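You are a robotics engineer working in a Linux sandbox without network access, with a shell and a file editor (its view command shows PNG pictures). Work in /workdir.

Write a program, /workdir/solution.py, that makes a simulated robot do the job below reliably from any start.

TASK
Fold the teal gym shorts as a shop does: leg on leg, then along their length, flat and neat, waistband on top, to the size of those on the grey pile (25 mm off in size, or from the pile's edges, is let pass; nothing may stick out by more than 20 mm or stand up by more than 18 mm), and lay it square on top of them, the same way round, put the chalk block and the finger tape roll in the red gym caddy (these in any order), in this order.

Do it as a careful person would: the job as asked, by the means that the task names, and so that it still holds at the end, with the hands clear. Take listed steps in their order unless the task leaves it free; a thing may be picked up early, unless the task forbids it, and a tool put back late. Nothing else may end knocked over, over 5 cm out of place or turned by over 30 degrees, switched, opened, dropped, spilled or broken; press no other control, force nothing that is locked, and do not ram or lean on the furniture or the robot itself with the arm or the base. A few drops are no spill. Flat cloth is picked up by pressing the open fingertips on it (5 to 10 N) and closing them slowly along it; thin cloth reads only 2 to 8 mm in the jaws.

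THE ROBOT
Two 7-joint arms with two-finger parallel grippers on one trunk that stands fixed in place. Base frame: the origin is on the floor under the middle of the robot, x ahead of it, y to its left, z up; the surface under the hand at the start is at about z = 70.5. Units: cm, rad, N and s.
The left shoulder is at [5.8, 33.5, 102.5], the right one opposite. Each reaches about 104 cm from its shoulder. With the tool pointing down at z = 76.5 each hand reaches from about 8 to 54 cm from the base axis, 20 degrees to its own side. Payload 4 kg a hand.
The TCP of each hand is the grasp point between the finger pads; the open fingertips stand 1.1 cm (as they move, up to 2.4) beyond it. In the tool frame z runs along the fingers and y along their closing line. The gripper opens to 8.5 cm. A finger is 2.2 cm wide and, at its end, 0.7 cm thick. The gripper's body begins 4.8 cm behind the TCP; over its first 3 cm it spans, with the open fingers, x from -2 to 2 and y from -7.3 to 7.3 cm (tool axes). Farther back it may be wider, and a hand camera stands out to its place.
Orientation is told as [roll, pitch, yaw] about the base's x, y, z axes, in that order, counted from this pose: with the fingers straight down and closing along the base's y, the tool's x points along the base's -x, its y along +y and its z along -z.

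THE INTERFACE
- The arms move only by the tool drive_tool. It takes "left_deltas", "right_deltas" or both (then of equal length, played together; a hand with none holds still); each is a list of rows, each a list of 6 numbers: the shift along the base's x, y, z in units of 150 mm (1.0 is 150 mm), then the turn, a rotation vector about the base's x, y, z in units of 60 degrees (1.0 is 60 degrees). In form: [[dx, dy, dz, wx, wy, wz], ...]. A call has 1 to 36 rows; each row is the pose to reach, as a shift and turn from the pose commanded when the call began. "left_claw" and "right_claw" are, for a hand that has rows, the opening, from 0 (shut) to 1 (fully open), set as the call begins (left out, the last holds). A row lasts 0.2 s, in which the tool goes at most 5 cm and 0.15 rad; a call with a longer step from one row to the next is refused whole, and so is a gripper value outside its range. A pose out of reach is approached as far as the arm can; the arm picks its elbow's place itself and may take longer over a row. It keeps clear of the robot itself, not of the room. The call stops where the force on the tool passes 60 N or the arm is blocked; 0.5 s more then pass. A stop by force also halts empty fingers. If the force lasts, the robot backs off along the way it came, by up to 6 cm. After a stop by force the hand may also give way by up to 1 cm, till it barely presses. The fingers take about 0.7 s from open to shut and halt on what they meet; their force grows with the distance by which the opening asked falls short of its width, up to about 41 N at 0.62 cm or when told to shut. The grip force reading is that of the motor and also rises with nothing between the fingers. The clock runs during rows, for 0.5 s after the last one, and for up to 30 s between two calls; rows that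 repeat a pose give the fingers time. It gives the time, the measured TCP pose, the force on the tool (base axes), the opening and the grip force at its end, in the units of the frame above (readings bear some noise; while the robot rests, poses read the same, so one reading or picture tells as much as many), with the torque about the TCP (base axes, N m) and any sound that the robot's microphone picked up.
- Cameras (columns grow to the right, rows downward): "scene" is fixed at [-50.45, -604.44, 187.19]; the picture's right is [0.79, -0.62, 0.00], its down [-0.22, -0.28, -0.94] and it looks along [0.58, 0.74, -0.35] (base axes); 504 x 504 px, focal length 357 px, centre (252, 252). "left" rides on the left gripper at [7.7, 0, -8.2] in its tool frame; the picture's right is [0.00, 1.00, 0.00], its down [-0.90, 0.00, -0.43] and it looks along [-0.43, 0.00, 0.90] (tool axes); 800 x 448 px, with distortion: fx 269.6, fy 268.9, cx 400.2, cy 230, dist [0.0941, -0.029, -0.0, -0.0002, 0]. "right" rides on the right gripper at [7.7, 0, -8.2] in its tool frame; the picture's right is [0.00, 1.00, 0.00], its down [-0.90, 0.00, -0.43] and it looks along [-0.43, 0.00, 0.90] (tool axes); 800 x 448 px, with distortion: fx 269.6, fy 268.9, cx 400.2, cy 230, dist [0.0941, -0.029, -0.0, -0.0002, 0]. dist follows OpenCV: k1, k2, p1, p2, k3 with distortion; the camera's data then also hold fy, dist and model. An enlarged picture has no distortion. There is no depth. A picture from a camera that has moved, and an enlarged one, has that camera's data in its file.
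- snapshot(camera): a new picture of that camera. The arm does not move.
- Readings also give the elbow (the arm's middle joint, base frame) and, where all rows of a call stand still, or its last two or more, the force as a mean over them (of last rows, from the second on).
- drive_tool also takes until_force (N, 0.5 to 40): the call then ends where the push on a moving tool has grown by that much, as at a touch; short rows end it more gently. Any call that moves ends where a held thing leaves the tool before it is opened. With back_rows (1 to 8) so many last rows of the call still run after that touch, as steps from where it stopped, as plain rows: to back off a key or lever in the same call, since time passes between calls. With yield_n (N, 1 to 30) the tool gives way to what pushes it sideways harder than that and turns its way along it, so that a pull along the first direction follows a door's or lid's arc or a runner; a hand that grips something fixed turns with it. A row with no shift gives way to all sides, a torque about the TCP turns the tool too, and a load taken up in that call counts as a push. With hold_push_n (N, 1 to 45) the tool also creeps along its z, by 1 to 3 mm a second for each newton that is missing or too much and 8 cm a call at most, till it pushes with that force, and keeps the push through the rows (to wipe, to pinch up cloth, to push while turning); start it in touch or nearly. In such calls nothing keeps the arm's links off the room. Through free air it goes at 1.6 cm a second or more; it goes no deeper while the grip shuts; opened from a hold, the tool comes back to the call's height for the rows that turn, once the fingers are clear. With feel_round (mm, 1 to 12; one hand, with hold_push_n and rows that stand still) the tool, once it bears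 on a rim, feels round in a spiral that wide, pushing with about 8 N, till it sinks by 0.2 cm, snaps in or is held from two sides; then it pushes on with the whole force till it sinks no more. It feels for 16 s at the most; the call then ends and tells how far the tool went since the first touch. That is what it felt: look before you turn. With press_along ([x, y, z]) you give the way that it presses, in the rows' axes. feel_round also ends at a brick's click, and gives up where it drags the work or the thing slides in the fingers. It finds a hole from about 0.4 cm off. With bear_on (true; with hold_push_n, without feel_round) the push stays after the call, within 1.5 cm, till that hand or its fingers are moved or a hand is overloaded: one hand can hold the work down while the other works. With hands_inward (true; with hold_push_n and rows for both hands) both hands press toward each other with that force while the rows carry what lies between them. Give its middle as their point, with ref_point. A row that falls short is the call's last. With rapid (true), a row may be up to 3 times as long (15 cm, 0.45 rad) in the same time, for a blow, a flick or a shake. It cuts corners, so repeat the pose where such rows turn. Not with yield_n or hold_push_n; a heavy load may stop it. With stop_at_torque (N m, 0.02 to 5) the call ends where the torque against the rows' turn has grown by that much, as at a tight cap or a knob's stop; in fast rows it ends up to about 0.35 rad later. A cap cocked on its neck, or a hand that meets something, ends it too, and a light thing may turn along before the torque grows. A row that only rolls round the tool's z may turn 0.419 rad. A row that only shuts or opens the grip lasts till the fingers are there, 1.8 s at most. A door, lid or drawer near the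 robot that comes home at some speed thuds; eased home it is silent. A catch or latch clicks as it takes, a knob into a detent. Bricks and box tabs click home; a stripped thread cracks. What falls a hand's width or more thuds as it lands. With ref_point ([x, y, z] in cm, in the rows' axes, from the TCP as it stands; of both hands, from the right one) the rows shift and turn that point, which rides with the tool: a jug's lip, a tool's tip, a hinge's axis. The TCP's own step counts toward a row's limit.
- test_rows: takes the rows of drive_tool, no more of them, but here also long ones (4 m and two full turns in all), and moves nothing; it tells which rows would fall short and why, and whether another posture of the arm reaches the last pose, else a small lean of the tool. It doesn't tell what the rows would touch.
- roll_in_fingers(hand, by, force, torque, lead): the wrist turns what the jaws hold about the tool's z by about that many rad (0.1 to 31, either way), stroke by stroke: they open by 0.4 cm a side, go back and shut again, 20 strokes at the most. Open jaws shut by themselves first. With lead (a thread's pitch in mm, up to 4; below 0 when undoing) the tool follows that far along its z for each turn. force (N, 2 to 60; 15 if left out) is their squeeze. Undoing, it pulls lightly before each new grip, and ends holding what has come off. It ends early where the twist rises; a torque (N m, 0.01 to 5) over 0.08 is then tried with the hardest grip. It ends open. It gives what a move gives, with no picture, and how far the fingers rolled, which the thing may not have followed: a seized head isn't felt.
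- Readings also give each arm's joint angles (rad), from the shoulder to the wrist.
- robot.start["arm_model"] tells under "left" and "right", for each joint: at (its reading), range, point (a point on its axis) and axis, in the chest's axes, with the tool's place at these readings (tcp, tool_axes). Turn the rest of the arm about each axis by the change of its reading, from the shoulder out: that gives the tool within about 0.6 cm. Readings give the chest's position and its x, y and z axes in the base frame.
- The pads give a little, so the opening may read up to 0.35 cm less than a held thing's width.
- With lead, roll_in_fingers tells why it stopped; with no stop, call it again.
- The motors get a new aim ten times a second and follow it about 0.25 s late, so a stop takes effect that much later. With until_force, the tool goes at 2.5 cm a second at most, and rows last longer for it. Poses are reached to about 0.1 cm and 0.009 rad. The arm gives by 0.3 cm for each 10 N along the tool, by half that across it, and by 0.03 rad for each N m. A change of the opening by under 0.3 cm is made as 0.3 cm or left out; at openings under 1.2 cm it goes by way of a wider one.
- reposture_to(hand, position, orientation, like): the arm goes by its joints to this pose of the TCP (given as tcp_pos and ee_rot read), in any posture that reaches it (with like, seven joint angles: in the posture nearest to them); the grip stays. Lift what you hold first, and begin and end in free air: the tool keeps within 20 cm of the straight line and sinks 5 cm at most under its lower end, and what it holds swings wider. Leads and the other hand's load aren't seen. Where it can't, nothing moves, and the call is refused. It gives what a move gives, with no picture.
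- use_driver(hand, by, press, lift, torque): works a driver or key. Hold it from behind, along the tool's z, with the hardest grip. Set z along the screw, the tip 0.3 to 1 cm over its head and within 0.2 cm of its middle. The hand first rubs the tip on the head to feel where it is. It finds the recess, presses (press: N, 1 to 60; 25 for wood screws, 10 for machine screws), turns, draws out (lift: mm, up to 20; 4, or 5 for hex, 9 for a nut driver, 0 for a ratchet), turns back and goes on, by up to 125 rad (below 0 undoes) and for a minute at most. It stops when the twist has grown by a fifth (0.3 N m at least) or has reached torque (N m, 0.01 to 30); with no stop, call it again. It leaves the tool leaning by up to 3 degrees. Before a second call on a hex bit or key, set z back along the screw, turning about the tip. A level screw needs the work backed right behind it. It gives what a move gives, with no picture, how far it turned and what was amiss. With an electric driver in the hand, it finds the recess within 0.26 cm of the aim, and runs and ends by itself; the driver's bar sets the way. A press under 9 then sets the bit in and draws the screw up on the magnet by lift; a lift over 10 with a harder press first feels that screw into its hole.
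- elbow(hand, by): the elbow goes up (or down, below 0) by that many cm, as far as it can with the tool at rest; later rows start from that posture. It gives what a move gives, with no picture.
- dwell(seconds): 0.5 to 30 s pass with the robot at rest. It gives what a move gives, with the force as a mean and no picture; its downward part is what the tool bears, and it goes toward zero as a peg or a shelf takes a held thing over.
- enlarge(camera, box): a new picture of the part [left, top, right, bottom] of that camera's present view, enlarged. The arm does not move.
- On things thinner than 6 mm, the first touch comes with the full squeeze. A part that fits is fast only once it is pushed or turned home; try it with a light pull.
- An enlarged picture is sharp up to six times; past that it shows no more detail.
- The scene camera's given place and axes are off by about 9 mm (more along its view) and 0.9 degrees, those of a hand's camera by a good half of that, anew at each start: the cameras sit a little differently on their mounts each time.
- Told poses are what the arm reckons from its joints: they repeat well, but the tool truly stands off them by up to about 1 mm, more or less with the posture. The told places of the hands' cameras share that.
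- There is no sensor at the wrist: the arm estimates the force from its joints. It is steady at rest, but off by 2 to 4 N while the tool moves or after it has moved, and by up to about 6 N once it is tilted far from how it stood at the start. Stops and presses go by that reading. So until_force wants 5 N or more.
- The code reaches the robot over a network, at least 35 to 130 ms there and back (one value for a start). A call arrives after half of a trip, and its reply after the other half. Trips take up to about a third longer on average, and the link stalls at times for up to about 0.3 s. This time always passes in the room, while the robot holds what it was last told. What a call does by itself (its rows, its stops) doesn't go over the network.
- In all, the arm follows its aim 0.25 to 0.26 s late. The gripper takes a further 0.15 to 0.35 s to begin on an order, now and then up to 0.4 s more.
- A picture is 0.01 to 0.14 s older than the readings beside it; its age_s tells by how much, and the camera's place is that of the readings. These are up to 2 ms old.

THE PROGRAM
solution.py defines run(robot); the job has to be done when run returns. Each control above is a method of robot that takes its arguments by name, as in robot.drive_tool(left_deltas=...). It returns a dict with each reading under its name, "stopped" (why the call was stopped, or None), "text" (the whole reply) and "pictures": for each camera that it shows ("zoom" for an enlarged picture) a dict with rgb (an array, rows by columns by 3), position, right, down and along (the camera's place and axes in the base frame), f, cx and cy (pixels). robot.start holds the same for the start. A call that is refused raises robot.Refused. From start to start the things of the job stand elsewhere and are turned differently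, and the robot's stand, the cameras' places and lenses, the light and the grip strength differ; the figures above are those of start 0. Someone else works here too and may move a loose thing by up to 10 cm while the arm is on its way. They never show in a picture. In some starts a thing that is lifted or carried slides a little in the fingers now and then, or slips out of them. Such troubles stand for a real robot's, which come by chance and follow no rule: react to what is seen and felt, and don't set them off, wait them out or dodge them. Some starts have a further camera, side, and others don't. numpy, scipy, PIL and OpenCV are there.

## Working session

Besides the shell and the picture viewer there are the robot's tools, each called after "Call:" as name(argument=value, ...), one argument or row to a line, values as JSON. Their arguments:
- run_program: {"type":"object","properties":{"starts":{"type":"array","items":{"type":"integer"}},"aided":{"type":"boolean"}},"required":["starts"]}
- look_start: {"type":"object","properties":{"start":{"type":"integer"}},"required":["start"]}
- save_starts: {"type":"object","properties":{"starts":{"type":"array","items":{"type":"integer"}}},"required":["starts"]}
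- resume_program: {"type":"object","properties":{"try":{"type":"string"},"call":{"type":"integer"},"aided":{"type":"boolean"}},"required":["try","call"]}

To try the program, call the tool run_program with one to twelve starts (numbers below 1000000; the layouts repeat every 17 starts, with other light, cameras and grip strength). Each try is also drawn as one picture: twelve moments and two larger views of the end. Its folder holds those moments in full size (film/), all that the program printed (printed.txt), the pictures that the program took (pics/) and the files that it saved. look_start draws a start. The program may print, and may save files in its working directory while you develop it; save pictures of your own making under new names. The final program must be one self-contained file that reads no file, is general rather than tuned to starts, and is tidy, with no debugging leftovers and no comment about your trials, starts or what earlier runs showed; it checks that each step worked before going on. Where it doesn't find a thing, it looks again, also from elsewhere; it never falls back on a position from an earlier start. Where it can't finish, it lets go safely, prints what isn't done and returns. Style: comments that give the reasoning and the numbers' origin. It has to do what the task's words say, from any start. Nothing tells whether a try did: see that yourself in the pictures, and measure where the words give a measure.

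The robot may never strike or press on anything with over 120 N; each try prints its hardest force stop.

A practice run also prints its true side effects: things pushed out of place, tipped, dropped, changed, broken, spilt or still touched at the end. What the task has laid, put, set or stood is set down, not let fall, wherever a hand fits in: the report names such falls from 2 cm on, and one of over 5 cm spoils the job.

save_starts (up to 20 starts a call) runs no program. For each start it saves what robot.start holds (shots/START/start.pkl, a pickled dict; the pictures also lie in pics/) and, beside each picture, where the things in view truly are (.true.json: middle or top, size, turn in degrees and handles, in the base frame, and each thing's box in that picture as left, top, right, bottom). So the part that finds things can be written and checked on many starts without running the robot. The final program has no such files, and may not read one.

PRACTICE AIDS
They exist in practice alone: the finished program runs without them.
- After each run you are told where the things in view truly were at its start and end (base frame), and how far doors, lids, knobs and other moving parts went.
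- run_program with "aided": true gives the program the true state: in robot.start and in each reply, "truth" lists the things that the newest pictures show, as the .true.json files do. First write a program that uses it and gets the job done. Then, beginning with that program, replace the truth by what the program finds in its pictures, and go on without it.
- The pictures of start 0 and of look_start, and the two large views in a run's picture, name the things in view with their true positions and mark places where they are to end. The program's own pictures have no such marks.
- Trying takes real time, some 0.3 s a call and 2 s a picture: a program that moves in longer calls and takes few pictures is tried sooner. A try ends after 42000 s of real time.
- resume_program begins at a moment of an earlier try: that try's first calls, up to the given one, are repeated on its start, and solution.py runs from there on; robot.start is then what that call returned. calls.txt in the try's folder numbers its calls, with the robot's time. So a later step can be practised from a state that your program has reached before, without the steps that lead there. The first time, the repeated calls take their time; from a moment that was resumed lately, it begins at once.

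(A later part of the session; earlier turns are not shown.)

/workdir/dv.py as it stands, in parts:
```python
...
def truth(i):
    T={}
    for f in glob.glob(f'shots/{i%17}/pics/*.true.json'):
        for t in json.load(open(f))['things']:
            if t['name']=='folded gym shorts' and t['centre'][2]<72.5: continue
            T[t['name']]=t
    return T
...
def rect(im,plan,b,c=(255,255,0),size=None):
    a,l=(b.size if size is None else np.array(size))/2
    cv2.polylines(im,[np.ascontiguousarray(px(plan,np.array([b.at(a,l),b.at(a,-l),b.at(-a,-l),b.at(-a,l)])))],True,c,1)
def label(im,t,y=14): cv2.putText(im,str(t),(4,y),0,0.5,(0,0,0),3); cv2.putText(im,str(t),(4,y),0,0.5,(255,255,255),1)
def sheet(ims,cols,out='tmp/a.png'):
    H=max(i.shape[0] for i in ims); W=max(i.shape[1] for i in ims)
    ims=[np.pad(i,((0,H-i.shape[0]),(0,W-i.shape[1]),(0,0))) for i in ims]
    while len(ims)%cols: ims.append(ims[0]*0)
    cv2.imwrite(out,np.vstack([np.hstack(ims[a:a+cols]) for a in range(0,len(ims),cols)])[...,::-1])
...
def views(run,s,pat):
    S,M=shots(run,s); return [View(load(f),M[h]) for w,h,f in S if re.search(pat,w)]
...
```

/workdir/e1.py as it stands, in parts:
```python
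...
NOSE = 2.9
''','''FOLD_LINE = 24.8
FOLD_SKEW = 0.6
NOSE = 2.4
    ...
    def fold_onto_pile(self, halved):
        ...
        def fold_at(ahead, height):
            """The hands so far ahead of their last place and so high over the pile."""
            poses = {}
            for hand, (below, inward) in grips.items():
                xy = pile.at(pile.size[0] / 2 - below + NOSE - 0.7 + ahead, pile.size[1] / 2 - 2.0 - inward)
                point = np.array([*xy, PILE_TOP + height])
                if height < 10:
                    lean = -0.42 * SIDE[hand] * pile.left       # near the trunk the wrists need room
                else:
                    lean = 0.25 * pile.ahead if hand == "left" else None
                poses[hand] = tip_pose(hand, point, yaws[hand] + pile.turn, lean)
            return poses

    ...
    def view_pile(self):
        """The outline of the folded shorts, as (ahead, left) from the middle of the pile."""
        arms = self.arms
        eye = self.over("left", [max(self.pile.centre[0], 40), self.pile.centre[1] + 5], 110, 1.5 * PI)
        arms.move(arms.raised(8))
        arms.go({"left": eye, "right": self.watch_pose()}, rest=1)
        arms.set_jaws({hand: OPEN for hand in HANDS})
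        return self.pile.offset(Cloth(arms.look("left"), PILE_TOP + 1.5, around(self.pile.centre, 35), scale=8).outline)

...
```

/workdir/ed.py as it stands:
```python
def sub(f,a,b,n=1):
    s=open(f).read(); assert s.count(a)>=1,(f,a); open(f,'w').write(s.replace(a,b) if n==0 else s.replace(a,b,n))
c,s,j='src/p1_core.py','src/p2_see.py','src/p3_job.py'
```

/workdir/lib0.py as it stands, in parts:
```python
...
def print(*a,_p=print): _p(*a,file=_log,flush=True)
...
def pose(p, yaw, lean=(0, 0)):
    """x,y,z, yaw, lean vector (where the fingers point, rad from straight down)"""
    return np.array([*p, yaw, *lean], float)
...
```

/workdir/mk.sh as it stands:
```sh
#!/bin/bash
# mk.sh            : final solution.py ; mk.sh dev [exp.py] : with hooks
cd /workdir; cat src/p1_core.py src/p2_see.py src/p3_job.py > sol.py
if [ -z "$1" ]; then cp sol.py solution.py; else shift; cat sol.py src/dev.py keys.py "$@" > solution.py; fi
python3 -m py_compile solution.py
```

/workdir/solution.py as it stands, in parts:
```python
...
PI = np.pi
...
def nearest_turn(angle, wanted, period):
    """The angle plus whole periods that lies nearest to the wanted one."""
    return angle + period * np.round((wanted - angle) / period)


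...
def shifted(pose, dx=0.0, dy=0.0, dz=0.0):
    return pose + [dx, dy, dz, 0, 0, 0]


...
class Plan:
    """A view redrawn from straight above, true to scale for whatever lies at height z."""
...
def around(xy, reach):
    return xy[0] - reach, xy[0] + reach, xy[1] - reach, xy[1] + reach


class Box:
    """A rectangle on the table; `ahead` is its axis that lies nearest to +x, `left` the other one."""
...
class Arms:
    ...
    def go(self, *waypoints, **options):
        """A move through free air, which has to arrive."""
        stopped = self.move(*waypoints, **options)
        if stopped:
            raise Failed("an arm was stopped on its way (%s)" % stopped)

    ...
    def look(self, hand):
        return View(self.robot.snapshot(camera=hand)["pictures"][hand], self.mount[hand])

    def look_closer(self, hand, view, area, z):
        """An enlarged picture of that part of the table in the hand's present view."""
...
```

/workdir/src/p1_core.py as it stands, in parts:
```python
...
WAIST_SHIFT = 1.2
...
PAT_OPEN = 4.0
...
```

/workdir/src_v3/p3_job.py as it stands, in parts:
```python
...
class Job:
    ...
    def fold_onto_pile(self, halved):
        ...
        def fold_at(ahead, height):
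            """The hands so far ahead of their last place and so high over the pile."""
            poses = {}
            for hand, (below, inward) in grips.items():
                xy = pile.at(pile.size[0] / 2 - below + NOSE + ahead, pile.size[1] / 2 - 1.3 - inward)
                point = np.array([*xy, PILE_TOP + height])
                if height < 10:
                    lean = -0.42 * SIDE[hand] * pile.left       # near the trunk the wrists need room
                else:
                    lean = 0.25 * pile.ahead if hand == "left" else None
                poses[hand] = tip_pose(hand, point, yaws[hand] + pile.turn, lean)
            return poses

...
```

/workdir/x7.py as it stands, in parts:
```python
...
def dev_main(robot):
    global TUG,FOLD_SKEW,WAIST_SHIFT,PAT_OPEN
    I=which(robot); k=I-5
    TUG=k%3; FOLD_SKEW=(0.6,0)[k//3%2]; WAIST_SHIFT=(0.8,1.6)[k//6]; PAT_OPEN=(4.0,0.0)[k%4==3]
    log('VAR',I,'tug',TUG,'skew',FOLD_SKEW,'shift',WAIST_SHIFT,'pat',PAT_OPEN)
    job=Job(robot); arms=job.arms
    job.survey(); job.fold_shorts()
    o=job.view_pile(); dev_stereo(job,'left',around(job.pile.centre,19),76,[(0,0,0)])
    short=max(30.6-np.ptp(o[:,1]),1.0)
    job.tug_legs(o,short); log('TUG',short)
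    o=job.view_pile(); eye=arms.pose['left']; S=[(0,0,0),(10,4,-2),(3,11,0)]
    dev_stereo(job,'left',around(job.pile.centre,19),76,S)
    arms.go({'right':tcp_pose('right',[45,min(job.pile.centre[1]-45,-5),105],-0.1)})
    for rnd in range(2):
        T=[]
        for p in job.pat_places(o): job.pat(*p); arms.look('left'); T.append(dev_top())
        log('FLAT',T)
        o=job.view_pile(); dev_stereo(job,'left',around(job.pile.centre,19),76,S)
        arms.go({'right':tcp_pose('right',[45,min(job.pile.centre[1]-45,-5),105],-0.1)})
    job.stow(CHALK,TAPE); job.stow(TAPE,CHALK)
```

Call:
run_program(
  starts=[5,6,7,8,9,10,11,12,13,14,15,16],
  aided=true,
)

```text
start 5: the program ran to its end; ended at 121 s after 65 calls; force stops 0; side effects: none; picture: runs/017_start5/film.png
truly, at the start (base frame, cm): teal gym shorts middle [50.5, -2.3, 74.0], its own corners (two of the hem, then the upper outer ends) [[55.4, -3.4, 70.6], [54.9, 8.4, 70.6], [43.8, 9.6, 71.0], [41.5, -5.2, 70.7]], the middle of its top edge [48.4, 5.4, 70.6], 18% lying open; chalk block middle [69.8, 45.3, 72.0], turned -108.0 degrees; red gym caddy top [67.9, 31.3, 70.9], turned -92.0 degrees; finger tape roll middle [68.5, 53.5, 71.7], turned -92.0 degrees; folded gym shorts middle [42.7, 41.4, 73.3], turned -93.0 degrees; gym caddy middle [67.9, 31.3, 72.7], turned -92.0 degrees; folded gym shorts middle [41.8, 41.8, 71.7], turned -96.0 degrees; linen tray middle [43.1, 41.9, 71.1], turned -95.0 degrees
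truly, at the end (base frame, cm): teal gym shorts middle [41.7, 42.5, 75.3], its own corners (two of the hem, then the upper outer ends) [[45.6, 28.9, 74.3], [47.7, 26.5, 75.2], [56.1, 38.6, 73.7], [53.6, 37.7, 76.4]], the middle of its top edge [56.3, 54.8, 76.4], 30% lying open; chalk block middle [69.8, 45.3, 72.0], turned -108.0 degrees; red gym caddy top [67.9, 31.3, 70.9], turned -92.0 degrees; finger tape roll middle [68.5, 53.5, 71.7], turned -92.0 degrees; folded gym shorts middle [42.7, 41.4, 73.3], turned -93.0 degrees; folded gym shorts middle [41.8, 41.8, 71.7], turned -96.0 degrees; linen tray middle [43.1, 41.9, 71.1], turned -95.0 degrees; gym caddy middle [67.9, 31.3, 72.7], turned -92.0 degrees
truly, parts that move: coffee mill crank turns from 0 (shut) to 360 (open) degrees: 0 at the start, 0 to 0 on the way, 0 at the end; coffee mill drawer slides from 0 (shut) to 75 (open) mm: 0 at the start, 0 to 0 on the way, 0 at the end
,[(0,0,0)])
                       ^^^^^^^^^^
NameError: name 'dev_stereo' is not defined

start 6: the program ran to its end; ended at 124 s after 65 calls; force stops 0; side effects: none; picture: runs/017_start6/film.png
truly, at the start (base frame, cm): teal gym shorts middle [45.5, -7.3, 74.0], its own corners (two of the hem, then the upper outer ends) [[50.4, -8.4, 70.6], [49.9, 3.4, 70.6], [38.8, 4.6, 71.0], [36.5, -10.2, 70.7]], the middle of its top edge [43.4, 0.4, 70.6], 18% lying open; chalk block middle [60.4, 41.7, 72.0], turned -59.0 degrees; red gym caddy top [62.3, 26.5, 70.9], turned -90.0 degrees; finger tape roll middle [62.9, 51.8, 71.7], turned -82.0 degrees; gym caddy middle [62.3, 26.5, 72.7], turned -90.0 degrees; folded gym shorts middle [37.4, 38.7, 73.3], turned -88.0 degrees; folded gym shorts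 middle [36.6, 38.5, 71.7], turned -90.0 degrees; linen tray middle [37.8, 39.2, 71.1], turned -89.0 degrees
truly, at the end (base frame, cm): teal gym shorts middle [36.2, 39.9, 75.3], its own corners (two of the hem, then the upper outer ends) [[41.5, 26.0, 74.5], [45.0, 26.7, 76.2], [49.2, 34.9, 74.3], [48.1, 35.7, 76.9]], the middle of its top edge [49.7, 52.7, 75.7], 27% lying open; chalk block middle [60.4, 41.7, 72.0], turned -59.0 degrees; red gym caddy top [62.3, 26.5, 70.9], turned -90.0 degrees; finger tape roll middle [62.9, 51.8, 71.7], turned -82.0 degrees; folded gym shorts middle [37.4, 38.7, 73.3], turned -88.0 degrees; folded gym shorts middle [36.6, 38.5, 71.7], turned -90.0 degrees; linen tray middle [37.8, 39.2, 71.1], turned -89.0 degrees; gym caddy middle [62.3, 26.5, 72.7], turned -90.0 degrees
truly, parts that move: coffee mill crank turns from 0 (shut) to 360 (open) degrees: 0 at the start, 0 to 0 on the way, 0 at the end; coffee mill drawer slides from 0 (shut) to 75 (open) mm: 0 at the start, 0 to 0 on the way, 0 at the end
,[(0,0,0)])
                       ^^^^^^^^^^
NameError: name 'dev_stereo' is not defined

start 7: the program ran to its end; ended at 132 s after 66 calls; force stops 0; side effects: none; picture: runs/017_start7/film.png
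truly, at the start (base frame, cm): teal gym shorts middle [55.2, 4.5, 74.0], its own corners (two of the hem, then the upper outer ends) [[60.0, 3.5, 70.6], [59.3, 15.2, 70.6], [48.2, 16.2, 71.0], [46.2, 1.4, 70.7]], the middle of its top edge [52.9, 12.1, 70.6], 18% lying open; chalk block middle [71.1, 45.6, 72.0], turned -78.0 degrees; red gym caddy top [72.8, 31.7, 70.9], turned -92.0 degrees; finger tape roll middle [72.6, 53.3, 71.7], turned -94.0 degrees; folded gym shorts middle [48.9, 46.7, 73.3], turned -88.0 degrees; coffee mill crank middle [64.0, -53.7, 90.3], turned to 0.0 degrees (shut 0.0, open 360.0); coffee mill middle [64.0, -47.0, 78.8], turned -90.0 degrees; folded gym shorts middle [48.1, 46.5, 71.7], turned -91.0 degrees; coffee mill drawer middle [61.8, -47.0, 73.7], slid to 0.0 (shut 0.0, open 7.5); coffee pad middle [75.0, -37.5, 72.3], turned 0.0 degrees; linen tray middle [49.2, 47.2, 71.1], turned -89.0 degrees; coffee pad middle [75.0, -37.5, 71.1], turned 0.0 degrees
truly, at the end (base frame, cm): teal gym shorts middle [47.9, 48.2, 75.3], its own corners (two of the hem, then the upper outer ends) [[54.5, 36.7, 74.5], [57.2, 34.4, 75.2], [61.9, 42.9, 75.4], [59.5, 44.7, 76.7]], the middle of its top edge [61.4, 60.9, 76.1], 28% lying open; chalk block middle [71.1, 45.6, 72.0], turned -78.0 degrees; red gym caddy top [72.8, 31.7, 70.9], turned -92.0 degrees; finger tape roll middle [72.6, 53.3, 71.7], turned -94.0 degrees; folded gym shorts middle [48.9, 46.7, 73.3], turned -88.0 degrees; folded gym shorts middle [48.1, 46.5, 71.7], turned -91.0 degrees; linen tray middle [49.2, 47.2, 71.1], turned -89.0 degrees; gym caddy middle [72.8, 31.7, 72.7], turned -92.0 degrees
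truly, parts that move: coffee mill crank turns from 0 (shut) to 360 (open) degrees: 0 at the start, 0 to 0 on the way, 0 at the end; coffee mill drawer slides from 0 (shut) to 75 (open) mm: 0 at the start, 0 to 0 on the way, 0 at the end
,[(0,0,0)])
                       ^^^^^^^^^^
NameError: name 'dev_stereo' is not defined

start 8: the program ran to its end; ended at 128 s after 77 calls; force stops 0; side effects: none; picture: runs/017_start8/film.png
truly, at the start (base frame, cm): teal gym shorts middle [45.5, -7.3, 74.0], its own corners (two of the hem, then the upper outer ends) [[50.4, -8.4, 70.6], [49.9, 3.4, 70.6], [38.8, 4.6, 71.0], [36.5, -10.2, 70.7]], the middle of its top edge [43.4, 0.4, 70.6], 18% lying open; chalk block middle [64.3, 42.4, 72.0], turned -98.0 degrees; red gym caddy top [60.3, 27.0, 70.9], turned -89.0 degrees; finger tape roll middle [61.5, 53.6, 71.7], turned -105.0 degrees; coffee pad middle [65.0, -42.5, 72.3], turned 0.0 degrees; coffee pad middle [65.0, -42.5, 71.1], turned 0.0 degrees; coffee mill middle [54.0, -52.0, 78.8], turned -90.0 degrees; coffee mill crank middle [54.0, -58.7, 90.3], turned to 0.0 degrees (shut 0.0, open 360.0); coffee mill drawer middle [51.8, -52.0, 73.7], slid to 0.0 (shut 0.0, open 7.5); coffee dripper middle [75.7, -47.8, 86.4], turned 170.0 degrees; folded gym shorts middle [36.2, 38.8, 73.3], turned -91.0 degrees; gym caddy middle [60.3, 27.0, 72.7], turned -89.0 degrees; folded gym shorts middle [35.4, 38.7, 71.7], turned -93.0 degrees; linen tray middle [36.6, 39.3, 71.1], turned -92.0 degrees; coffee carafe middle [75.4, -47.7, 76.3], turned 170.0 degrees
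truly, at the end (base frame, cm): teal gym shorts middle [36.1, 40.4, 75.3], its own corners (two of the hem, then the upper outer ends) [[41.8, 27.8, 74.9], [46.1, 28.1, 74.1], [49.2, 33.8, 74.6], [47.8, 35.4, 77.0]], the middle of its top edge [50.4, 51.3, 76.1], 28% lying open; chalk block middle [64.3, 42.4, 72.0], turned -98.0 degrees; red gym caddy top [60.3, 27.0, 70.9], turned -89.0 degrees; finger tape roll middle [61.5, 53.6, 71.7], turned -105.0 degrees; folded gym shorts middle [36.2, 38.8, 73.3], turned -91.0 degrees; folded gym shorts middle [35.4, 38.7, 71.7], turned -93.0 degrees; linen tray middle [36.6, 39.3, 71.1], turned -92.0 degrees; gym caddy middle [60.3, 27.0, 72.7], turned -89.0 degrees
truly, parts that move: coffee mill crank turns from 0 (shut) to 360 (open) degrees: 0 at the start, 0 to 0 on the way, 0 at the end; coffee mill drawer slides from 0 (shut) to 75 (open) mm: 0 at the start, 0 to 0 on the way, 0 at the end
,[(0,0,0)])
                       ^^^^^^^^^^
NameError: name 'dev_stereo' is not defined

start 9: the program ran to its end; ended at 130 s after 66 calls; force stops 0; side effects: none; picture: runs/017_start9/film.png
truly, at the start (base frame, cm): teal gym shorts middle [50.5, -7.3, 74.0], its own corners (two of the hem, then the upper outer ends) [[55.4, -8.4, 70.6], [54.9, 3.4, 70.6], [43.8, 4.6, 71.0], [41.5, -10.2, 70.7]], the middle of its top edge [48.4, 0.4, 70.6], 18% lying open; chalk block middle [69.2, 42.3, 72.0], turned -85.0 degrees; red gym caddy top [68.2, 26.5, 70.9], turned -90.0 degrees; finger tape roll middle [66.4, 51.6, 71.7], turned -90.0 degrees; folded gym shorts middle [42.7, 33.2, 73.3], turned -96.0 degrees; folded gym shorts middle [42.0, 33.9, 71.7], turned -98.0 degrees; linen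 tray middle [43.1, 33.7, 71.1], turned -97.0 degrees; gym caddy middle [68.2, 26.5, 72.7], turned -90.0 degrees; coffee pad middle [70.0, -42.5, 72.3], turned 0.0 degrees; coffee pad middle [70.0, -42.5, 71.1], turned 0.0 degrees; coffee mill middle [59.0, -52.0, 78.8], turned -90.0 degrees; coffee mill drawer middle [56.8, -52.0, 73.7], slid to 0.0 (shut 0.0, open 7.5)
truly, at the end (base frame, cm): teal gym shorts middle [41.9, 35.1, 75.2], its own corners (two of the hem, then the upper outer ends) [[47.8, 20.9, 74.3], [51.6, 21.8, 75.1], [54.0, 27.2, 74.8], [53.5, 29.0, 76.7]], the middle of its top edge [57.4, 45.0, 75.3], 28% lying open; chalk block middle [69.2, 42.3, 72.0], turned -85.0 degrees; red gym caddy top [68.2, 26.5, 70.9], turned -90.0 degrees; finger tape roll middle [66.4, 51.6, 71.7], turned -90.0 degrees; folded gym shorts middle [42.7, 33.2, 73.3], turned -96.0 degrees; folded gym shorts middle [42.0, 33.9, 71.7], turned -98.0 degrees; linen tray middle [43.1, 33.7, 71.1], turned -97.0 degrees; gym caddy middle [68.2, 26.5, 72.7], turned -90.0 degrees
truly, parts that move: coffee mill drawer slides from 0 (shut) to 75 (open) mm: 0 at the start, 0 to 0 on the way, 0 at the end; coffee mill crank turns from 0 (shut) to 360 (open) degrees: 0 at the start, 0 to 0 on the way, 0 at the end
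,[(0,0,0)])
                       ^^^^^^^^^^
NameError: name 'dev_stereo' is not defined

start 10: the program ran to its end; ended at 129 s after 65 calls; force stops 0; side effects: none; picture: runs/017_start10/film.png
truly, at the start (base frame, cm): teal gym shorts middle [50.5, -12.3, 74.0], its own corners (two of the hem, then the upper outer ends) [[55.4, -13.4, 70.6], [54.9, -1.6, 70.6], [43.8, -0.4, 71.0], [41.5, -15.2, 70.7]], the middle of its top edge [48.4, -4.6, 70.6], 18% lying open; chalk block middle [68.9, 34.5, 72.0], turned -77.0 degrees; red gym caddy top [67.3, 19.7, 70.9], turned -84.0 degrees; finger tape roll middle [63.6, 46.2, 71.7], turned -99.0 degrees; folded gym shorts middle [41.7, 34.9, 73.3], turned -88.0 degrees; folded gym shorts middle [40.9, 34.7, 71.7], turned -91.0 degrees; linen tray middle [42.0, 35.5, 71.1], turned -90.0 degrees; gym caddy middle [67.3, 19.7, 72.7], turned -84.0 degrees; coffee pad middle [70.0, -47.5, 72.3], turned 0.0 degrees; coffee pad middle [70.0, -47.5, 71.1], turned 0.0 degrees
truly, at the end (base frame, cm): teal gym shorts middle [40.8, 36.8, 75.2], its own corners (two of the hem, then the upper outer ends) [[49.3, 24.1, 74.3], [52.1, 25.4, 75.3], [54.8, 31.8, 74.5], [52.8, 32.8, 76.7]], the middle of its top edge [53.8, 49.2, 76.1], 28% lying open; chalk block middle [68.9, 34.5, 72.0], turned -77.0 degrees; red gym caddy top [67.3, 19.7, 70.9], turned -84.0 degrees; finger tape roll middle [63.6, 46.2, 71.7], turned -99.0 degrees; folded gym shorts middle [41.6, 34.9, 73.3], turned -88.0 degrees; folded gym shorts middle [40.9, 34.7, 71.7], turned -91.0 degrees; linen tray middle [42.0, 35.5, 71.1], turned -90.0 degrees; gym caddy middle [67.3, 19.7, 72.7], turned -84.0 degrees
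truly, parts that move: coffee mill drawer slides from 0 (shut) to 75 (open) mm: 0 at the start, 0 to 0 on the way, 0 at the end; coffee mill crank turns from 0 (shut) to 360 (open) degrees: 0 at the start, 0 to 0 on the way, 0 at the end
,[(0,0,0)])
                       ^^^^^^^^^^
NameError: name 'dev_stereo' is not defined

start 11: the program ran to its end; ended at 120 s after 66 calls; force stops 0; side effects: none; picture: runs/017_start11/film.png
truly, at the start (base frame, cm): teal gym shorts middle [55.5, -12.3, 74.0], its own corners (two of the hem, then the upper outer ends) [[60.4, -13.4, 70.6], [59.9, -1.6, 70.6], [48.8, -0.4, 71.0], [46.5, -15.2, 70.7]], the middle of its top edge [53.4, -4.6, 70.6], 18% lying open; chalk block middle [71.3, 37.5, 72.0], turned -87.0 degrees; red gym caddy top [72.7, 23.0, 70.9], turned -87.0 degrees; finger tape roll middle [71.8, 45.0, 71.7], turned -99.0 degrees; folded gym shorts middle [47.8, 30.1, 73.3], turned -85.0 degrees; coffee mill crank middle [64.0, -63.7, 90.3], turned to 0.0 degrees (shut 0.0, open 360.0); folded gym shorts middle [47.0, 30.2, 71.7], turned -88.0 degrees; coffee mill middle [64.0, -57.0, 78.8], turned -90.0 degrees; coffee mill drawer middle [61.8, -57.0, 73.7], slid to 0.0 (shut 0.0, open 7.5); linen tray middle [48.1, 30.7, 71.1], turned -87.0 degrees
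truly, at the end (base frame, cm): teal gym shorts middle [46.8, 31.2, 75.3], its own corners (two of the hem, then the upper outer ends) [[51.5, 18.2, 74.2], [57.4, 16.9, 74.4], [60.3, 26.3, 74.7], [58.8, 28.6, 77.1]], the middle of its top edge [59.4, 44.8, 75.3], 29% lying open; chalk block middle [71.3, 37.5, 72.0], turned -87.0 degrees; red gym caddy top [72.7, 23.0, 70.9], turned -87.0 degrees; finger tape roll middle [71.8, 45.0, 71.7], turned -99.0 degrees; folded gym shorts middle [47.7, 30.1, 73.3], turned -85.0 degrees; folded gym shorts middle [47.0, 30.2, 71.7], turned -88.0 degrees; linen tray middle [48.1, 30.7, 71.1], turned -87.0 degrees; gym caddy middle [72.7, 23.0, 72.7], turned -87.0 degrees
truly, parts that move: coffee mill crank turns from 0 (shut) to 360 (open) degrees: 0 at the start, 0 to 0 on the way, 0 at the end; coffee mill drawer slides from 0 (shut) to 75 (open) mm: 0 at the start, 0 to 0 on the way, 0 at the end
,[(0,0,0)])
                       ^^^^^^^^^^
NameError: name 'dev_stereo' is not defined

start 12: the program ran to its end; ended at 134 s after 66 calls; force stops 0; side effects: none; picture: runs/017_start12/film.png
truly, at the start (base frame, cm): teal gym shorts middle [45.5, -2.3, 74.0], its own corners (two of the hem, then the upper outer ends) [[50.4, -3.4, 70.6], [49.9, 8.4, 70.6], [38.8, 9.6, 71.0], [36.5, -5.2, 70.7]], the middle of its top edge [43.4, 5.4, 70.6], 18% lying open; chalk block middle [62.7, 45.6, 72.0], turned -86.0 degrees; red gym caddy top [61.8, 29.2, 70.9], turned -99.0 degrees; finger tape roll middle [62.4, 55.2, 71.7], turned -89.0 degrees; gym caddy middle [61.8, 29.2, 72.7], turned -99.0 degrees; folded gym shorts middle [36.7, 45.6, 73.3], turned -89.0 degrees; folded gym shorts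 middle [35.9, 45.4, 71.7], turned -91.0 degrees; linen tray middle [37.1, 46.2, 71.1], turned -90.0 degrees
truly, at the end (base frame, cm): teal gym shorts middle [35.8, 46.1, 75.4], its own corners (two of the hem, then the upper outer ends) [[40.9, 33.8, 74.6], [45.9, 31.8, 74.6], [49.3, 40.5, 75.2], [48.2, 43.2, 76.2]], the middle of its top edge [49.4, 59.0, 75.3], 29% lying open; chalk block middle [62.7, 45.6, 72.0], turned -86.0 degrees; red gym caddy top [61.8, 29.2, 70.9], turned -99.0 degrees; finger tape roll middle [62.4, 55.2, 71.7], turned -89.0 degrees; folded gym shorts middle [36.7, 45.6, 73.3], turned -89.0 degrees; folded gym shorts middle [35.9, 45.4, 71.7], turned -91.0 degrees; linen tray middle [37.1, 46.2, 71.1], turned -90.0 degrees; gym caddy middle [61.8, 29.2, 72.7], turned -99.0 degrees
truly, parts that move: coffee mill crank turns from 0 (shut) to 360 (open) degrees: 0 at the start, 0 to 0 on the way, 0 at the end; coffee mill drawer slides from 0 (shut) to 75 (open) mm: 0 at the start, 0 to 0 on the way, 0 at the end
,[(0,0,0)])
                       ^^^^^^^^^^
NameError: name 'dev_stereo' is not defined

start 13: the program ran to its end; ended at 119 s after 65 calls; force stops 0; side effects: none; picture: runs/017_start13/film.png
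truly, at the start (base frame, cm): teal gym shorts middle [48.2, -12.4, 74.0], its own corners (two of the hem, then the upper outer ends) [[53.1, -13.4, 70.6], [52.5, -1.7, 70.6], [41.4, -0.5, 71.0], [39.3, -15.4, 70.7]], the middle of its top edge [46.1, -4.8, 70.6], 18% lying open; chalk block middle [69.7, 37.2, 72.0], turned -101.0 degrees; red gym caddy top [68.2, 21.5, 70.9], turned -90.0 degrees; finger tape roll middle [66.5, 45.4, 71.7], turned -77.0 degrees; gym caddy middle [68.2, 21.5, 72.7], turned -90.0 degrees; folded gym shorts middle [42.4, 32.3, 73.3], turned -84.0 degrees; linen tray middle [42.8, 32.9, 71.1], turned -85.0 degrees; folded gym shorts middle [41.8, 32.4, 71.7], turned -87.0 degrees; coffee mill crank middle [59.0, -63.7, 90.3], turned to 0.0 degrees (shut 0.0, open 360.0); coffee pad middle [70.0, -47.5, 72.3], turned 0.0 degrees; coffee mill middle [59.0, -57.0, 78.8], turned -90.0 degrees
truly, at the end (base frame, cm): teal gym shorts middle [41.4, 33.3, 75.3], its own corners (two of the hem, then the upper outer ends) [[46.3, 18.6, 74.3], [51.9, 19.7, 74.4], [55.8, 29.6, 74.4], [53.8, 31.2, 76.4]], the middle of its top edge [54.1, 47.5, 75.8], 29% lying open; chalk block middle [69.7, 37.2, 72.0], turned -101.0 degrees; red gym caddy top [68.2, 21.5, 70.9], turned -90.0 degrees; finger tape roll middle [66.5, 45.4, 71.7], turned -77.0 degrees; folded gym shorts middle [42.4, 32.3, 73.3], turned -84.0 degrees; folded gym shorts middle [41.7, 32.4, 71.7], turned -87.0 degrees; linen tray middle [42.7, 32.8, 71.1], turned -85.0 degrees; gym caddy middle [68.2, 21.5, 72.7], turned -90.0 degrees
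truly, parts that move: coffee mill crank turns from 0 (shut) to 360 (open) degrees: 0 at the start, 0 to 0 on the way, 0 at the end; coffee mill drawer slides from 0 (shut) to 75 (open) mm: 0 at the start, 0 to 0 on the way, 0 at the end
,[(0,0,0)])
                       ^^^^^^^^^^
NameError: name 'dev_stereo' is not defined

start 14: the program ran to its end; ended at 124 s after 66 calls; force stops 0; side effects: none; picture: runs/017_start14/film.png
truly, at the start (base frame, cm): teal gym shorts middle [55.5, -12.3, 74.0], its own corners (two of the hem, then the upper outer ends) [[60.4, -13.4, 70.6], [59.9, -1.6, 70.6], [48.8, -0.4, 71.0], [46.5, -15.2, 70.7]], the middle of its top edge [53.4, -4.6, 70.6], 18% lying open; chalk block middle [70.8, 35.3, 72.0], turned -88.0 degrees; red gym caddy top [73.2, 21.5, 70.9], turned -90.0 degrees; finger tape roll middle [74.2, 43.3, 71.7], turned -110.0 degrees; folded gym shorts middle [47.5, 36.2, 73.3], turned -96.0 degrees; folded gym shorts middle [46.8, 36.9, 71.7], turned -98.0 degrees; linen tray middle [48.0, 36.7, 71.1], turned -97.0 degrees
truly, at the end (base frame, cm): teal gym shorts middle [46.5, 37.5, 75.2], its own corners (two of the hem, then the upper outer ends) [[52.5, 22.7, 74.3], [56.2, 23.0, 74.1], [58.1, 29.4, 75.0], [58.1, 32.5, 76.1]], the middle of its top edge [61.2, 47.7, 75.3], 29% lying open; chalk block middle [70.8, 35.3, 72.0], turned -88.0 degrees; red gym caddy top [73.2, 21.5, 70.9], turned -90.0 degrees; finger tape roll middle [74.2, 43.3, 71.7], turned -110.0 degrees; folded gym shorts middle [47.5, 36.2, 73.3], turned -96.0 degrees; folded gym shorts middle [46.8, 36.9, 71.7], turned -98.0 degrees; linen tray middle [48.0, 36.7, 71.1], turned -97.0 degrees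; gym caddy middle [73.2, 21.5, 72.7], turned -90.0 degrees
truly, parts that move: coffee mill drawer slides from 0 (shut) to 75 (open) mm: 0 at the start, 0 to 0 on the way, 0 at the end; coffee mill crank turns from 0 (shut) to 360 (open) degrees: 0 at the start, 0 to 0 on the way, 0 at the end
,[(0,0,0)])
                       ^^^^^^^^^^
NameError: name 'dev_stereo' is not defined

start 15: the program ran to its end; ended at 128 s after 65 calls; force stops 0; side effects: none; picture: runs/017_start15/film.png
truly, at the start (base frame, cm): teal gym shorts middle [45.5, -12.3, 74.0], its own corners (two of the hem, then the upper outer ends) [[50.4, -13.4, 70.6], [49.9, -1.6, 70.6], [38.8, -0.4, 71.0], [36.5, -15.2, 70.7]], the middle of its top edge [43.4, -4.6, 70.6], 18% lying open; chalk block middle [63.6, 34.4, 72.0], turned -88.0 degrees; red gym caddy top [62.0, 21.1, 70.9], turned -87.0 degrees; finger tape roll middle [64.5, 46.3, 71.7], turned -81.0 degrees; gym caddy middle [62.0, 21.1, 72.7], turned -87.0 degrees; folded gym shorts middle [36.2, 38.2, 73.3], turned -91.0 degrees; folded gym shorts middle [35.4, 38.2, 71.7], turned -94.0 degrees; linen tray middle [36.6, 38.7, 71.1], turned -93.0 degrees
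truly, at the end (base frame, cm): teal gym shorts middle [35.7, 39.1, 75.4], its own corners (two of the hem, then the upper outer ends) [[40.5, 24.3, 74.4], [45.0, 24.6, 73.7], [48.7, 32.8, 75.2], [47.2, 36.2, 76.4]], the middle of its top edge [49.3, 51.6, 74.9], 28% lying open; chalk block middle [63.6, 34.4, 72.0], turned -88.0 degrees; red gym caddy top [62.0, 21.1, 70.9], turned -87.0 degrees; finger tape roll middle [64.5, 46.3, 71.7], turned -81.0 degrees; folded gym shorts middle [36.2, 38.2, 73.3], turned -91.0 degrees; folded gym shorts middle [35.4, 38.2, 71.7], turned -94.0 degrees; linen tray middle [36.6, 38.7, 71.1], turned -93.0 degrees; gym caddy middle [62.0, 21.1, 72.7], turned -87.0 degrees
truly, parts that move: coffee mill drawer slides from 0 (shut) to 75 (open) mm: 0 at the start, 0 to 0 on the way, 0 at the end
,[(0,0,0)])
                       ^^^^^^^^^^
NameError: name 'dev_stereo' is not defined

start 16: the program ran to its end; ended at 125 s after 66 calls; force stops 0; side effects: none; picture: runs/017_start16/film.png
truly, at the start (base frame, cm): teal gym shorts middle [50.5, -7.3, 74.0], its own corners (two of the hem, then the upper outer ends) [[55.4, -8.4, 70.6], [54.9, 3.4, 70.6], [43.8, 4.6, 71.0], [41.5, -10.2, 70.7]], the middle of its top edge [48.4, 0.4, 70.6], 18% lying open; chalk block middle [67.6, 41.3, 72.0], turned -112.0 degrees; red gym caddy top [67.0, 20.7, 70.9], turned -85.0 degrees; finger tape roll middle [63.2, 52.5, 71.7], turned -94.0 degrees; coffee mill crank middle [59.0, -58.7, 90.3], turned to 0.0 degrees (shut 0.0, open 360.0); coffee pad middle [70.0, -42.5, 72.3], turned 0.0 degrees; coffee mill middle [59.0, -52.0, 78.8], turned -90.0 degrees; coffee pad middle [70.0, -42.5, 71.1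], turned 0.0 degrees; folded gym shorts middle [42.5, 40.3, 73.3], turned -88.0 degrees; coffee mill drawer middle [56.8, -52.0, 73.7], slid to 0.0 (shut 0.0, open 7.5); folded gym shorts middle [41.7, 40.1, 71.7], turned -91.0 degrees; coffee dripper middle [80.7, -47.8, 86.4], turned 170.0 degrees; linen tray middle [42.9, 40.9, 71.1], turned -90.0 degrees; coffee carafe middle [80.4, -47.7, 76.3], turned 170.0 degrees
truly, at the end (base frame, cm): teal gym shorts middle [41.2, 41.4, 75.3], its own corners (two of the hem, then the upper outer ends) [[48.0, 28.3, 75.0], [52.0, 28.8, 75.1], [54.7, 35.1, 75.2], [53.4, 38.7, 76.7]], the middle of its top edge [54.6, 53.7, 74.8], 28% lying open; chalk block middle [67.6, 41.3, 72.0], turned -112.0 degrees; red gym caddy top [67.0, 20.7, 70.9], turned -85.0 degrees; finger tape roll middle [63.2, 52.5, 71.7], turned -94.0 degrees; folded gym shorts middle [42.5, 40.3, 73.3], turned -88.0 degrees; folded gym shorts middle [41.7, 40.1, 71.7], turned -91.0 degrees; linen tray middle [42.9, 40.9, 71.1], turned -90.0 degrees; gym caddy middle [67.0, 20.7, 72.7], turned -85.0 degrees
truly, parts that move: coffee mill crank turns from 0 (shut) to 360 (open) degrees: 0 at the start, 0 to 0 on the way, 0 at the end; coffee mill drawer slides from 0 (shut) to 75 (open) mm: 0 at the start, 0 to 0 on the way, 0 at the end
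,[(0,0,0)])
                       ^^^^^^^^^^
NameError: name 'dev_stereo' is not defined
```

```bash
cd /workdir; ls runs | tail -13 | tr '\n' ' '; echo; grep -n "def dev_" src/dev.py x7.py; python3 -m pyflakes --version 2>&1 | head -1; for s in $(seq 5 16); do grep -h "VAR\|AWAIT\|SPREAD T\|HALVED T\|PACKET\|!!\|set_down" runs/017_start$s/log.txt | sed 's/abs.*//; s/(array.*//; s/q\[[^]]*\]//g' | cut -c1-150; done; cat runs/017_start*/printed.txt | grep -v "NameError\|\^\^\|(0,0,0)" | sort | uniq -c
```

```text
016_start9 017_start10 017_start11 017_start12 017_start13 017_start14 017_start15 017_start16 017_start5 017_start6 017_start7 017_start8 017_start9 
src/dev.py:81:def dev_own(k): return np.array(_known['teal gym shorts']['own_corners'][k])
src/dev.py:82:def dev_top(): return _known['teal gym shorts']['top_z']
x7.py:6:def dev_main(robot):
python3.13: No module named pyflakes
VAR 5 tug 0 skew 0.6 shift 0.8 pat 4.0
AWAIT az 68 r 10.8 (true 54 10.6) face 69 err [-2.1  1.5  0.3] 
SPREAD True w 36.0 l 45.6 a 1955 turn 0.03 
HALVED True True [46.65 29.1 ] 1087 turn -0.03
PACKET near/right [-13.81 -15.48] far/left [13.93 14.65] size [27.75 30.14] pile [27.59 30.28] top 78.7
VAR 6 tug 1 skew 0.6 shift 0.8 pat 4.0
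AWAIT az 79 r 10.6 (true 62 9.4) face 69 err [-2.4  2.1 -0.1] 
SPREAD True w 35.6 l 45.8 a 1913 turn 0.04 
HALVED True True [47.42 28.78] 1127 turn 0.00
PACKET near/right [-13.88 -14.62] far/left [12.62 14.  ] size [26.5  28.62] pile [27.6 30.4] top 79.0
VAR 7 tug 2 skew 0.6 shift 0.8 pat 4.0
AWAIT az 83 r 11.9 (true 66 11.4) face 69 err [-3.2  1.3 -0.4] 
SPREAD True w 36.0 l 45.4 a 2017 turn 0.04 
HALVED True True [47.17 28.64] 1099 turn -0.01
PACKET near/right [-13.5  -14.12] far/left [13.25 14.38] size [26.75 28.5 ] pile [27.8 30.6] top 78.5
VAR 8 tug 0 skew 0 shift 0.8 pat 0.0
AWAIT az 74 r 10.1 (true 61 10.6) face 68 err [-2.3  0.5 -0.6] 
SPREAD True w 35.2 l 45.3 a 1866 turn -0.01 
HALVED True True [46.78 28.85] 1101 turn -0.01
PACKET near/right [-12.92 -13.79] far/left [13.87 14.48] size [26.79 28.27] pile [27.81 30.35] top 78.0
VAR 9 tug 1 skew 0 shift 0.8 pat 4.0
AWAIT az 63 r 11.0 (true 47 10.3) face 69 err [-2.1  2.3  0.1] 
SPREAD True w 35.8 l 45.4 a 2031 turn 0.03 
HALVED True True [47.76 28.1 ] 1119 turn -0.00
PACKET near/right [-13.59 -13.67] far/left [13.63 14.27] size [27.21 27.94] pile [27.31 30.35] top 78.5
VAR 10 tug 2 skew 0 shift 0.8 pat 4.0
AWAIT az 69 r 11.3 (true 54 10.6) face 69 err [-2.3  2.  -0.2] 
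SPREAD True w 36.0 l 46.4 a 1998 turn 0.04 
HALVED True True [47.05 28.56] 1118 turn 0.00
PACKET near/right [-13.38 -13.75] far/left [13.   14.62] size [26.38 28.38] pile [27.8 30.8] top 78.4
VAR 11 tug 0 skew 0.6 shift 1.6 pat 4.0
AWAIT az 73 r 11.5 (true 54 10.5) face 69 err [-2.9  2.5 -0.3] 
SPREAD True w 36.0 l 45.5 a 1877 turn 0.05 
HALVED True True [47.78 28.68] 1107 turn -0.00
PACKET near/right [-13.77 -14.73] far/left [12.88 14.39] size [26.65 29.12] pile [27.29 30.06] top 78.7
VAR 12 tug 1 skew 0.6 shift 1.6 pat 0.0
AWAIT az 66 r 11.2 (true 51 10.5) face 68 err [-2.1  2.1  0. ] 
SPREAD True w 36.2 l 45.4 a 2004 turn 0.00 
HALVED True True [48.3 29.6] 1132 turn -0.01
PACKET near/right [-13.62 -15.62] far/left [13.  13.5] size [26.62 29.12] pile [27.2 29.8] top 78.6
VAR 13 tug 2 skew 0.6 shift 1.6 pat 4.0
AWAIT az 63 r 10.8 (true 50 10.5) face 68 err [-2.   1.6  0.1] 
SPREAD True w 35.8 l 45.6 a 1883 turn 0.02 
HALVED True True [46.92 29.06] 1085 turn -0.04
PACKET near/right [-13.81 -15.19] far/left [13.17 14.19] size [26.98 29.38] pile [27.47 30.36] top 78.6
VAR 14 tug 0 skew 0 shift 1.6 pat 4.0
AWAIT az 63 r 11.9 (true 49 11.3) face 69 err [-2.   2.1  0.3] 
SPREAD True w 36.2 l 45.3 a 1978 turn 0.01 
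HALVED True True [49.21 29.47] 1137 turn -0.02
PACKET near/right [-13.27 -14.78] far/left [12.84 13.97] size [26.11 28.75] pile [27.29 30.31] top 78.0
VAR 15 tug 1 skew 0 shift 1.6 pat 4.0
AWAIT az 70 r 10.8 (true 53 9.9) face 69 err [-2.2  2.2 -0. ] 
SPREAD True w 36.0 l 45.6 a 1887 turn 0.02 
HALVED True True [47.22 29.45] 1113 turn -0.03
PACKET near/right [-13.14 -15.04] far/left [12.84 13.9 ] size [25.98 28.95] pile [27.83 30.46] top 78.4
VAR 16 tug 2 skew 0 shift 1.6 pat 0.0
AWAIT az 74 r 11.6 (true 58 10.4) face 68 err [-2.2  2.3 -0.1] 
SPREAD True w 36.0 l 45.5 a 1897 turn 0.04 
HALVED True True [47.19 28.96] 1095 turn -0.04
PACKET near/right [-13.12 -14.62] far/left [12.62 13.75] size [25.75 28.38] pile [27.4 30.2] top 78.6
     12 
```

```bash
cd /workdir; cat >> src/dev.py <<'E'
def dev_stereo(job,hand,area,z,moves):
    arms=job.arms; p0=arms.pose[hand]
    for d in moves:
        if any(d): arms.go({hand:shifted(p0,*d)},rest=1)
        v=arms.look(hand); arms.look_closer(hand,v,area,z)
E
cat > names.py <<'E'
"""undefined global names and unknown attributes of our own classes"""
import ast,builtins,symtable,sys
src=open('solution.py').read(); top=symtable.symtable(src,'s','exec')
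defined={s.get_name() for s in top.get_symbols() if s.is_assigned() or s.is_imported() or s.is_namespace()}|set(dir(builtins))
def walk(t):
    for s in t.get_symbols():
        if s.is_referenced() and (s.is_global() or t is top) and s.get_name() not in defined: print('UNDEFINED',s.get_name(),'in',t.get_name())
    for c in t.get_children(): walk(c)
walk(top)
tree=ast.parse(src); known={n.name for n in ast.walk(tree) if isinstance(n,ast.FunctionDef)}|{n.attr for n in ast.walk(tree) if isinstance(n,ast.Attribute) and isinstance(n.ctx,ast.Store)}
for n in ast.walk(tree):
    if isinstance(n,ast.Attribute) and isinstance(n.value,ast.Name) and n.value.id in('self','job','arms','halved','spread','pile','cloth','packet') and n.attr not in known: print('NO ATTR',n.value.id,n.attr,n.lineno)
E
echo "python3 names.py" >> mk.sh; ./mk.sh dev x7.py
cat > t16.py <<'E'
from dv import *
import sys,ast
run=sys.argv[1]; k=int(sys.argv[2]); ims=[]
for s in map(int,sys.argv[3:]):
    v=views(run,s,'snaps view_pile')[k]; t=truth(s)['folded gym shorts']; turn=nearest_turn(np.radians(t['yaw']),0,PI/2)
    P=Plan(v,75.6,around(t['centre'],19),10); im=P.rgb.copy(); tb=Box([t['centre'][:2]],turn); tb.size=np.array([27.8,31.7]); rect(im,P,tb,(255,0,0)); label(im,s); ims.append(im)
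sheet(ims,4)
E
python3 t16.py 017 0 $(seq 5 16)
```

```text
(no output)
```

View /workdir/tmp/a.png

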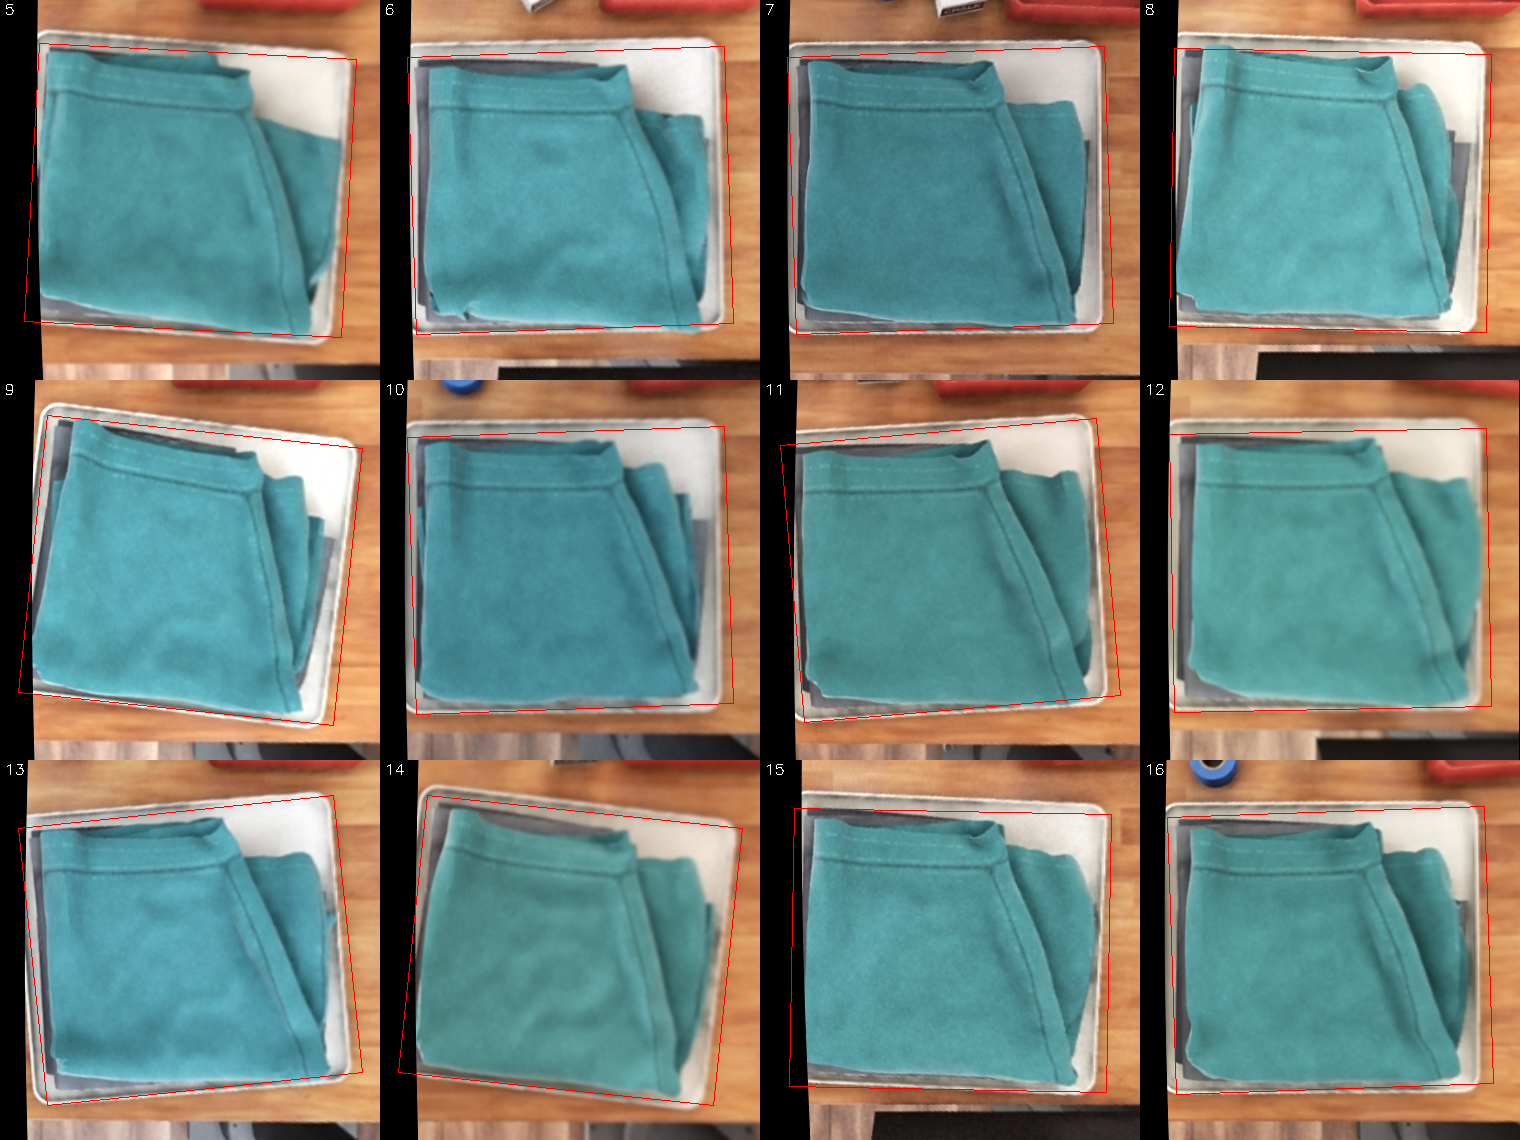

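```bash
cd /workdir; cat > e2.py <<'E'
from ed import *
sub(c,'FOLD_LINE = 24.8','FOLD_LINE = 25.3'); sub(c,'FOLD_SKEW = 0.6','FOLD_SKEW = 0.3')
sub(j,'pile.size[1] / 2 - 2.0 - inward','pile.size[1] / 2 - 1.3 - inward')
sub(j,'NOSE - 0.7 + ahead','NOSE - 0.3 + ahead')
sub(j,'self.pile.centre[1] + 5], 110, 1.5 * PI)','self.pile.centre[1] + 8], 110, 1.5 * PI)')
sub('x7.py','k=I-5','k=I')
sub('x7.py',"FOLD_SKEW=(0.6,0)[k//3%2]; WAIST_SHIFT=(0.8,1.6)[k//6]; PAT_OPEN=(4.0,0.0)[k%4==3]","PAT_OPEN=(4.0,4.0,0.0,2.0)[k//3%4]")
sub('x7.py',"S=[(0,0,0),(10,4,-2),(3,11,0)]","S=[(0,0,0),(10,2,-2),(3,10,0)]")
E
python3 e2.py; ./mk.sh dev x7.py; cat x7.py | tail -20
```

```text
def dev_main(robot):
    global TUG,FOLD_SKEW,WAIST_SHIFT,PAT_OPEN
    I=which(robot); k=I
    TUG=k%3; PAT_OPEN=(4.0,4.0,0.0,2.0)[k//3%4]
    log('VAR',I,'tug',TUG,'skew',FOLD_SKEW,'shift',WAIST_SHIFT,'pat',PAT_OPEN)
    job=Job(robot); arms=job.arms
    job.survey(); job.fold_shorts()
    o=job.view_pile(); dev_stereo(job,'left',around(job.pile.centre,19),76,[(0,0,0)])
    short=max(30.6-np.ptp(o[:,1]),1.0)
    job.tug_legs(o,short); log('TUG',short)
    o=job.view_pile(); eye=arms.pose['left']; S=[(0,0,0),(10,2,-2),(3,10,0)]
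    dev_stereo(job,'left',around(job.pile.centre,19),76,S)
    arms.go({'right':tcp_pose('right',[45,min(job.pile.centre[1]-45,-5),105],-0.1)})
    for rnd in range(2):
        T=[]
        for p in job.pat_places(o): job.pat(*p); arms.look('left'); T.append(dev_top())
        log('FLAT',T)
        o=job.view_pile(); dev_stereo(job,'left',around(job.pile.centre,19),76,S)
        arms.go({'right':tcp_pose('right',[45,min(job.pile.centre[1]-45,-5),105],-0.1)})
    job.stow(CHALK,TAPE); job.stow(TAPE,CHALK)
```

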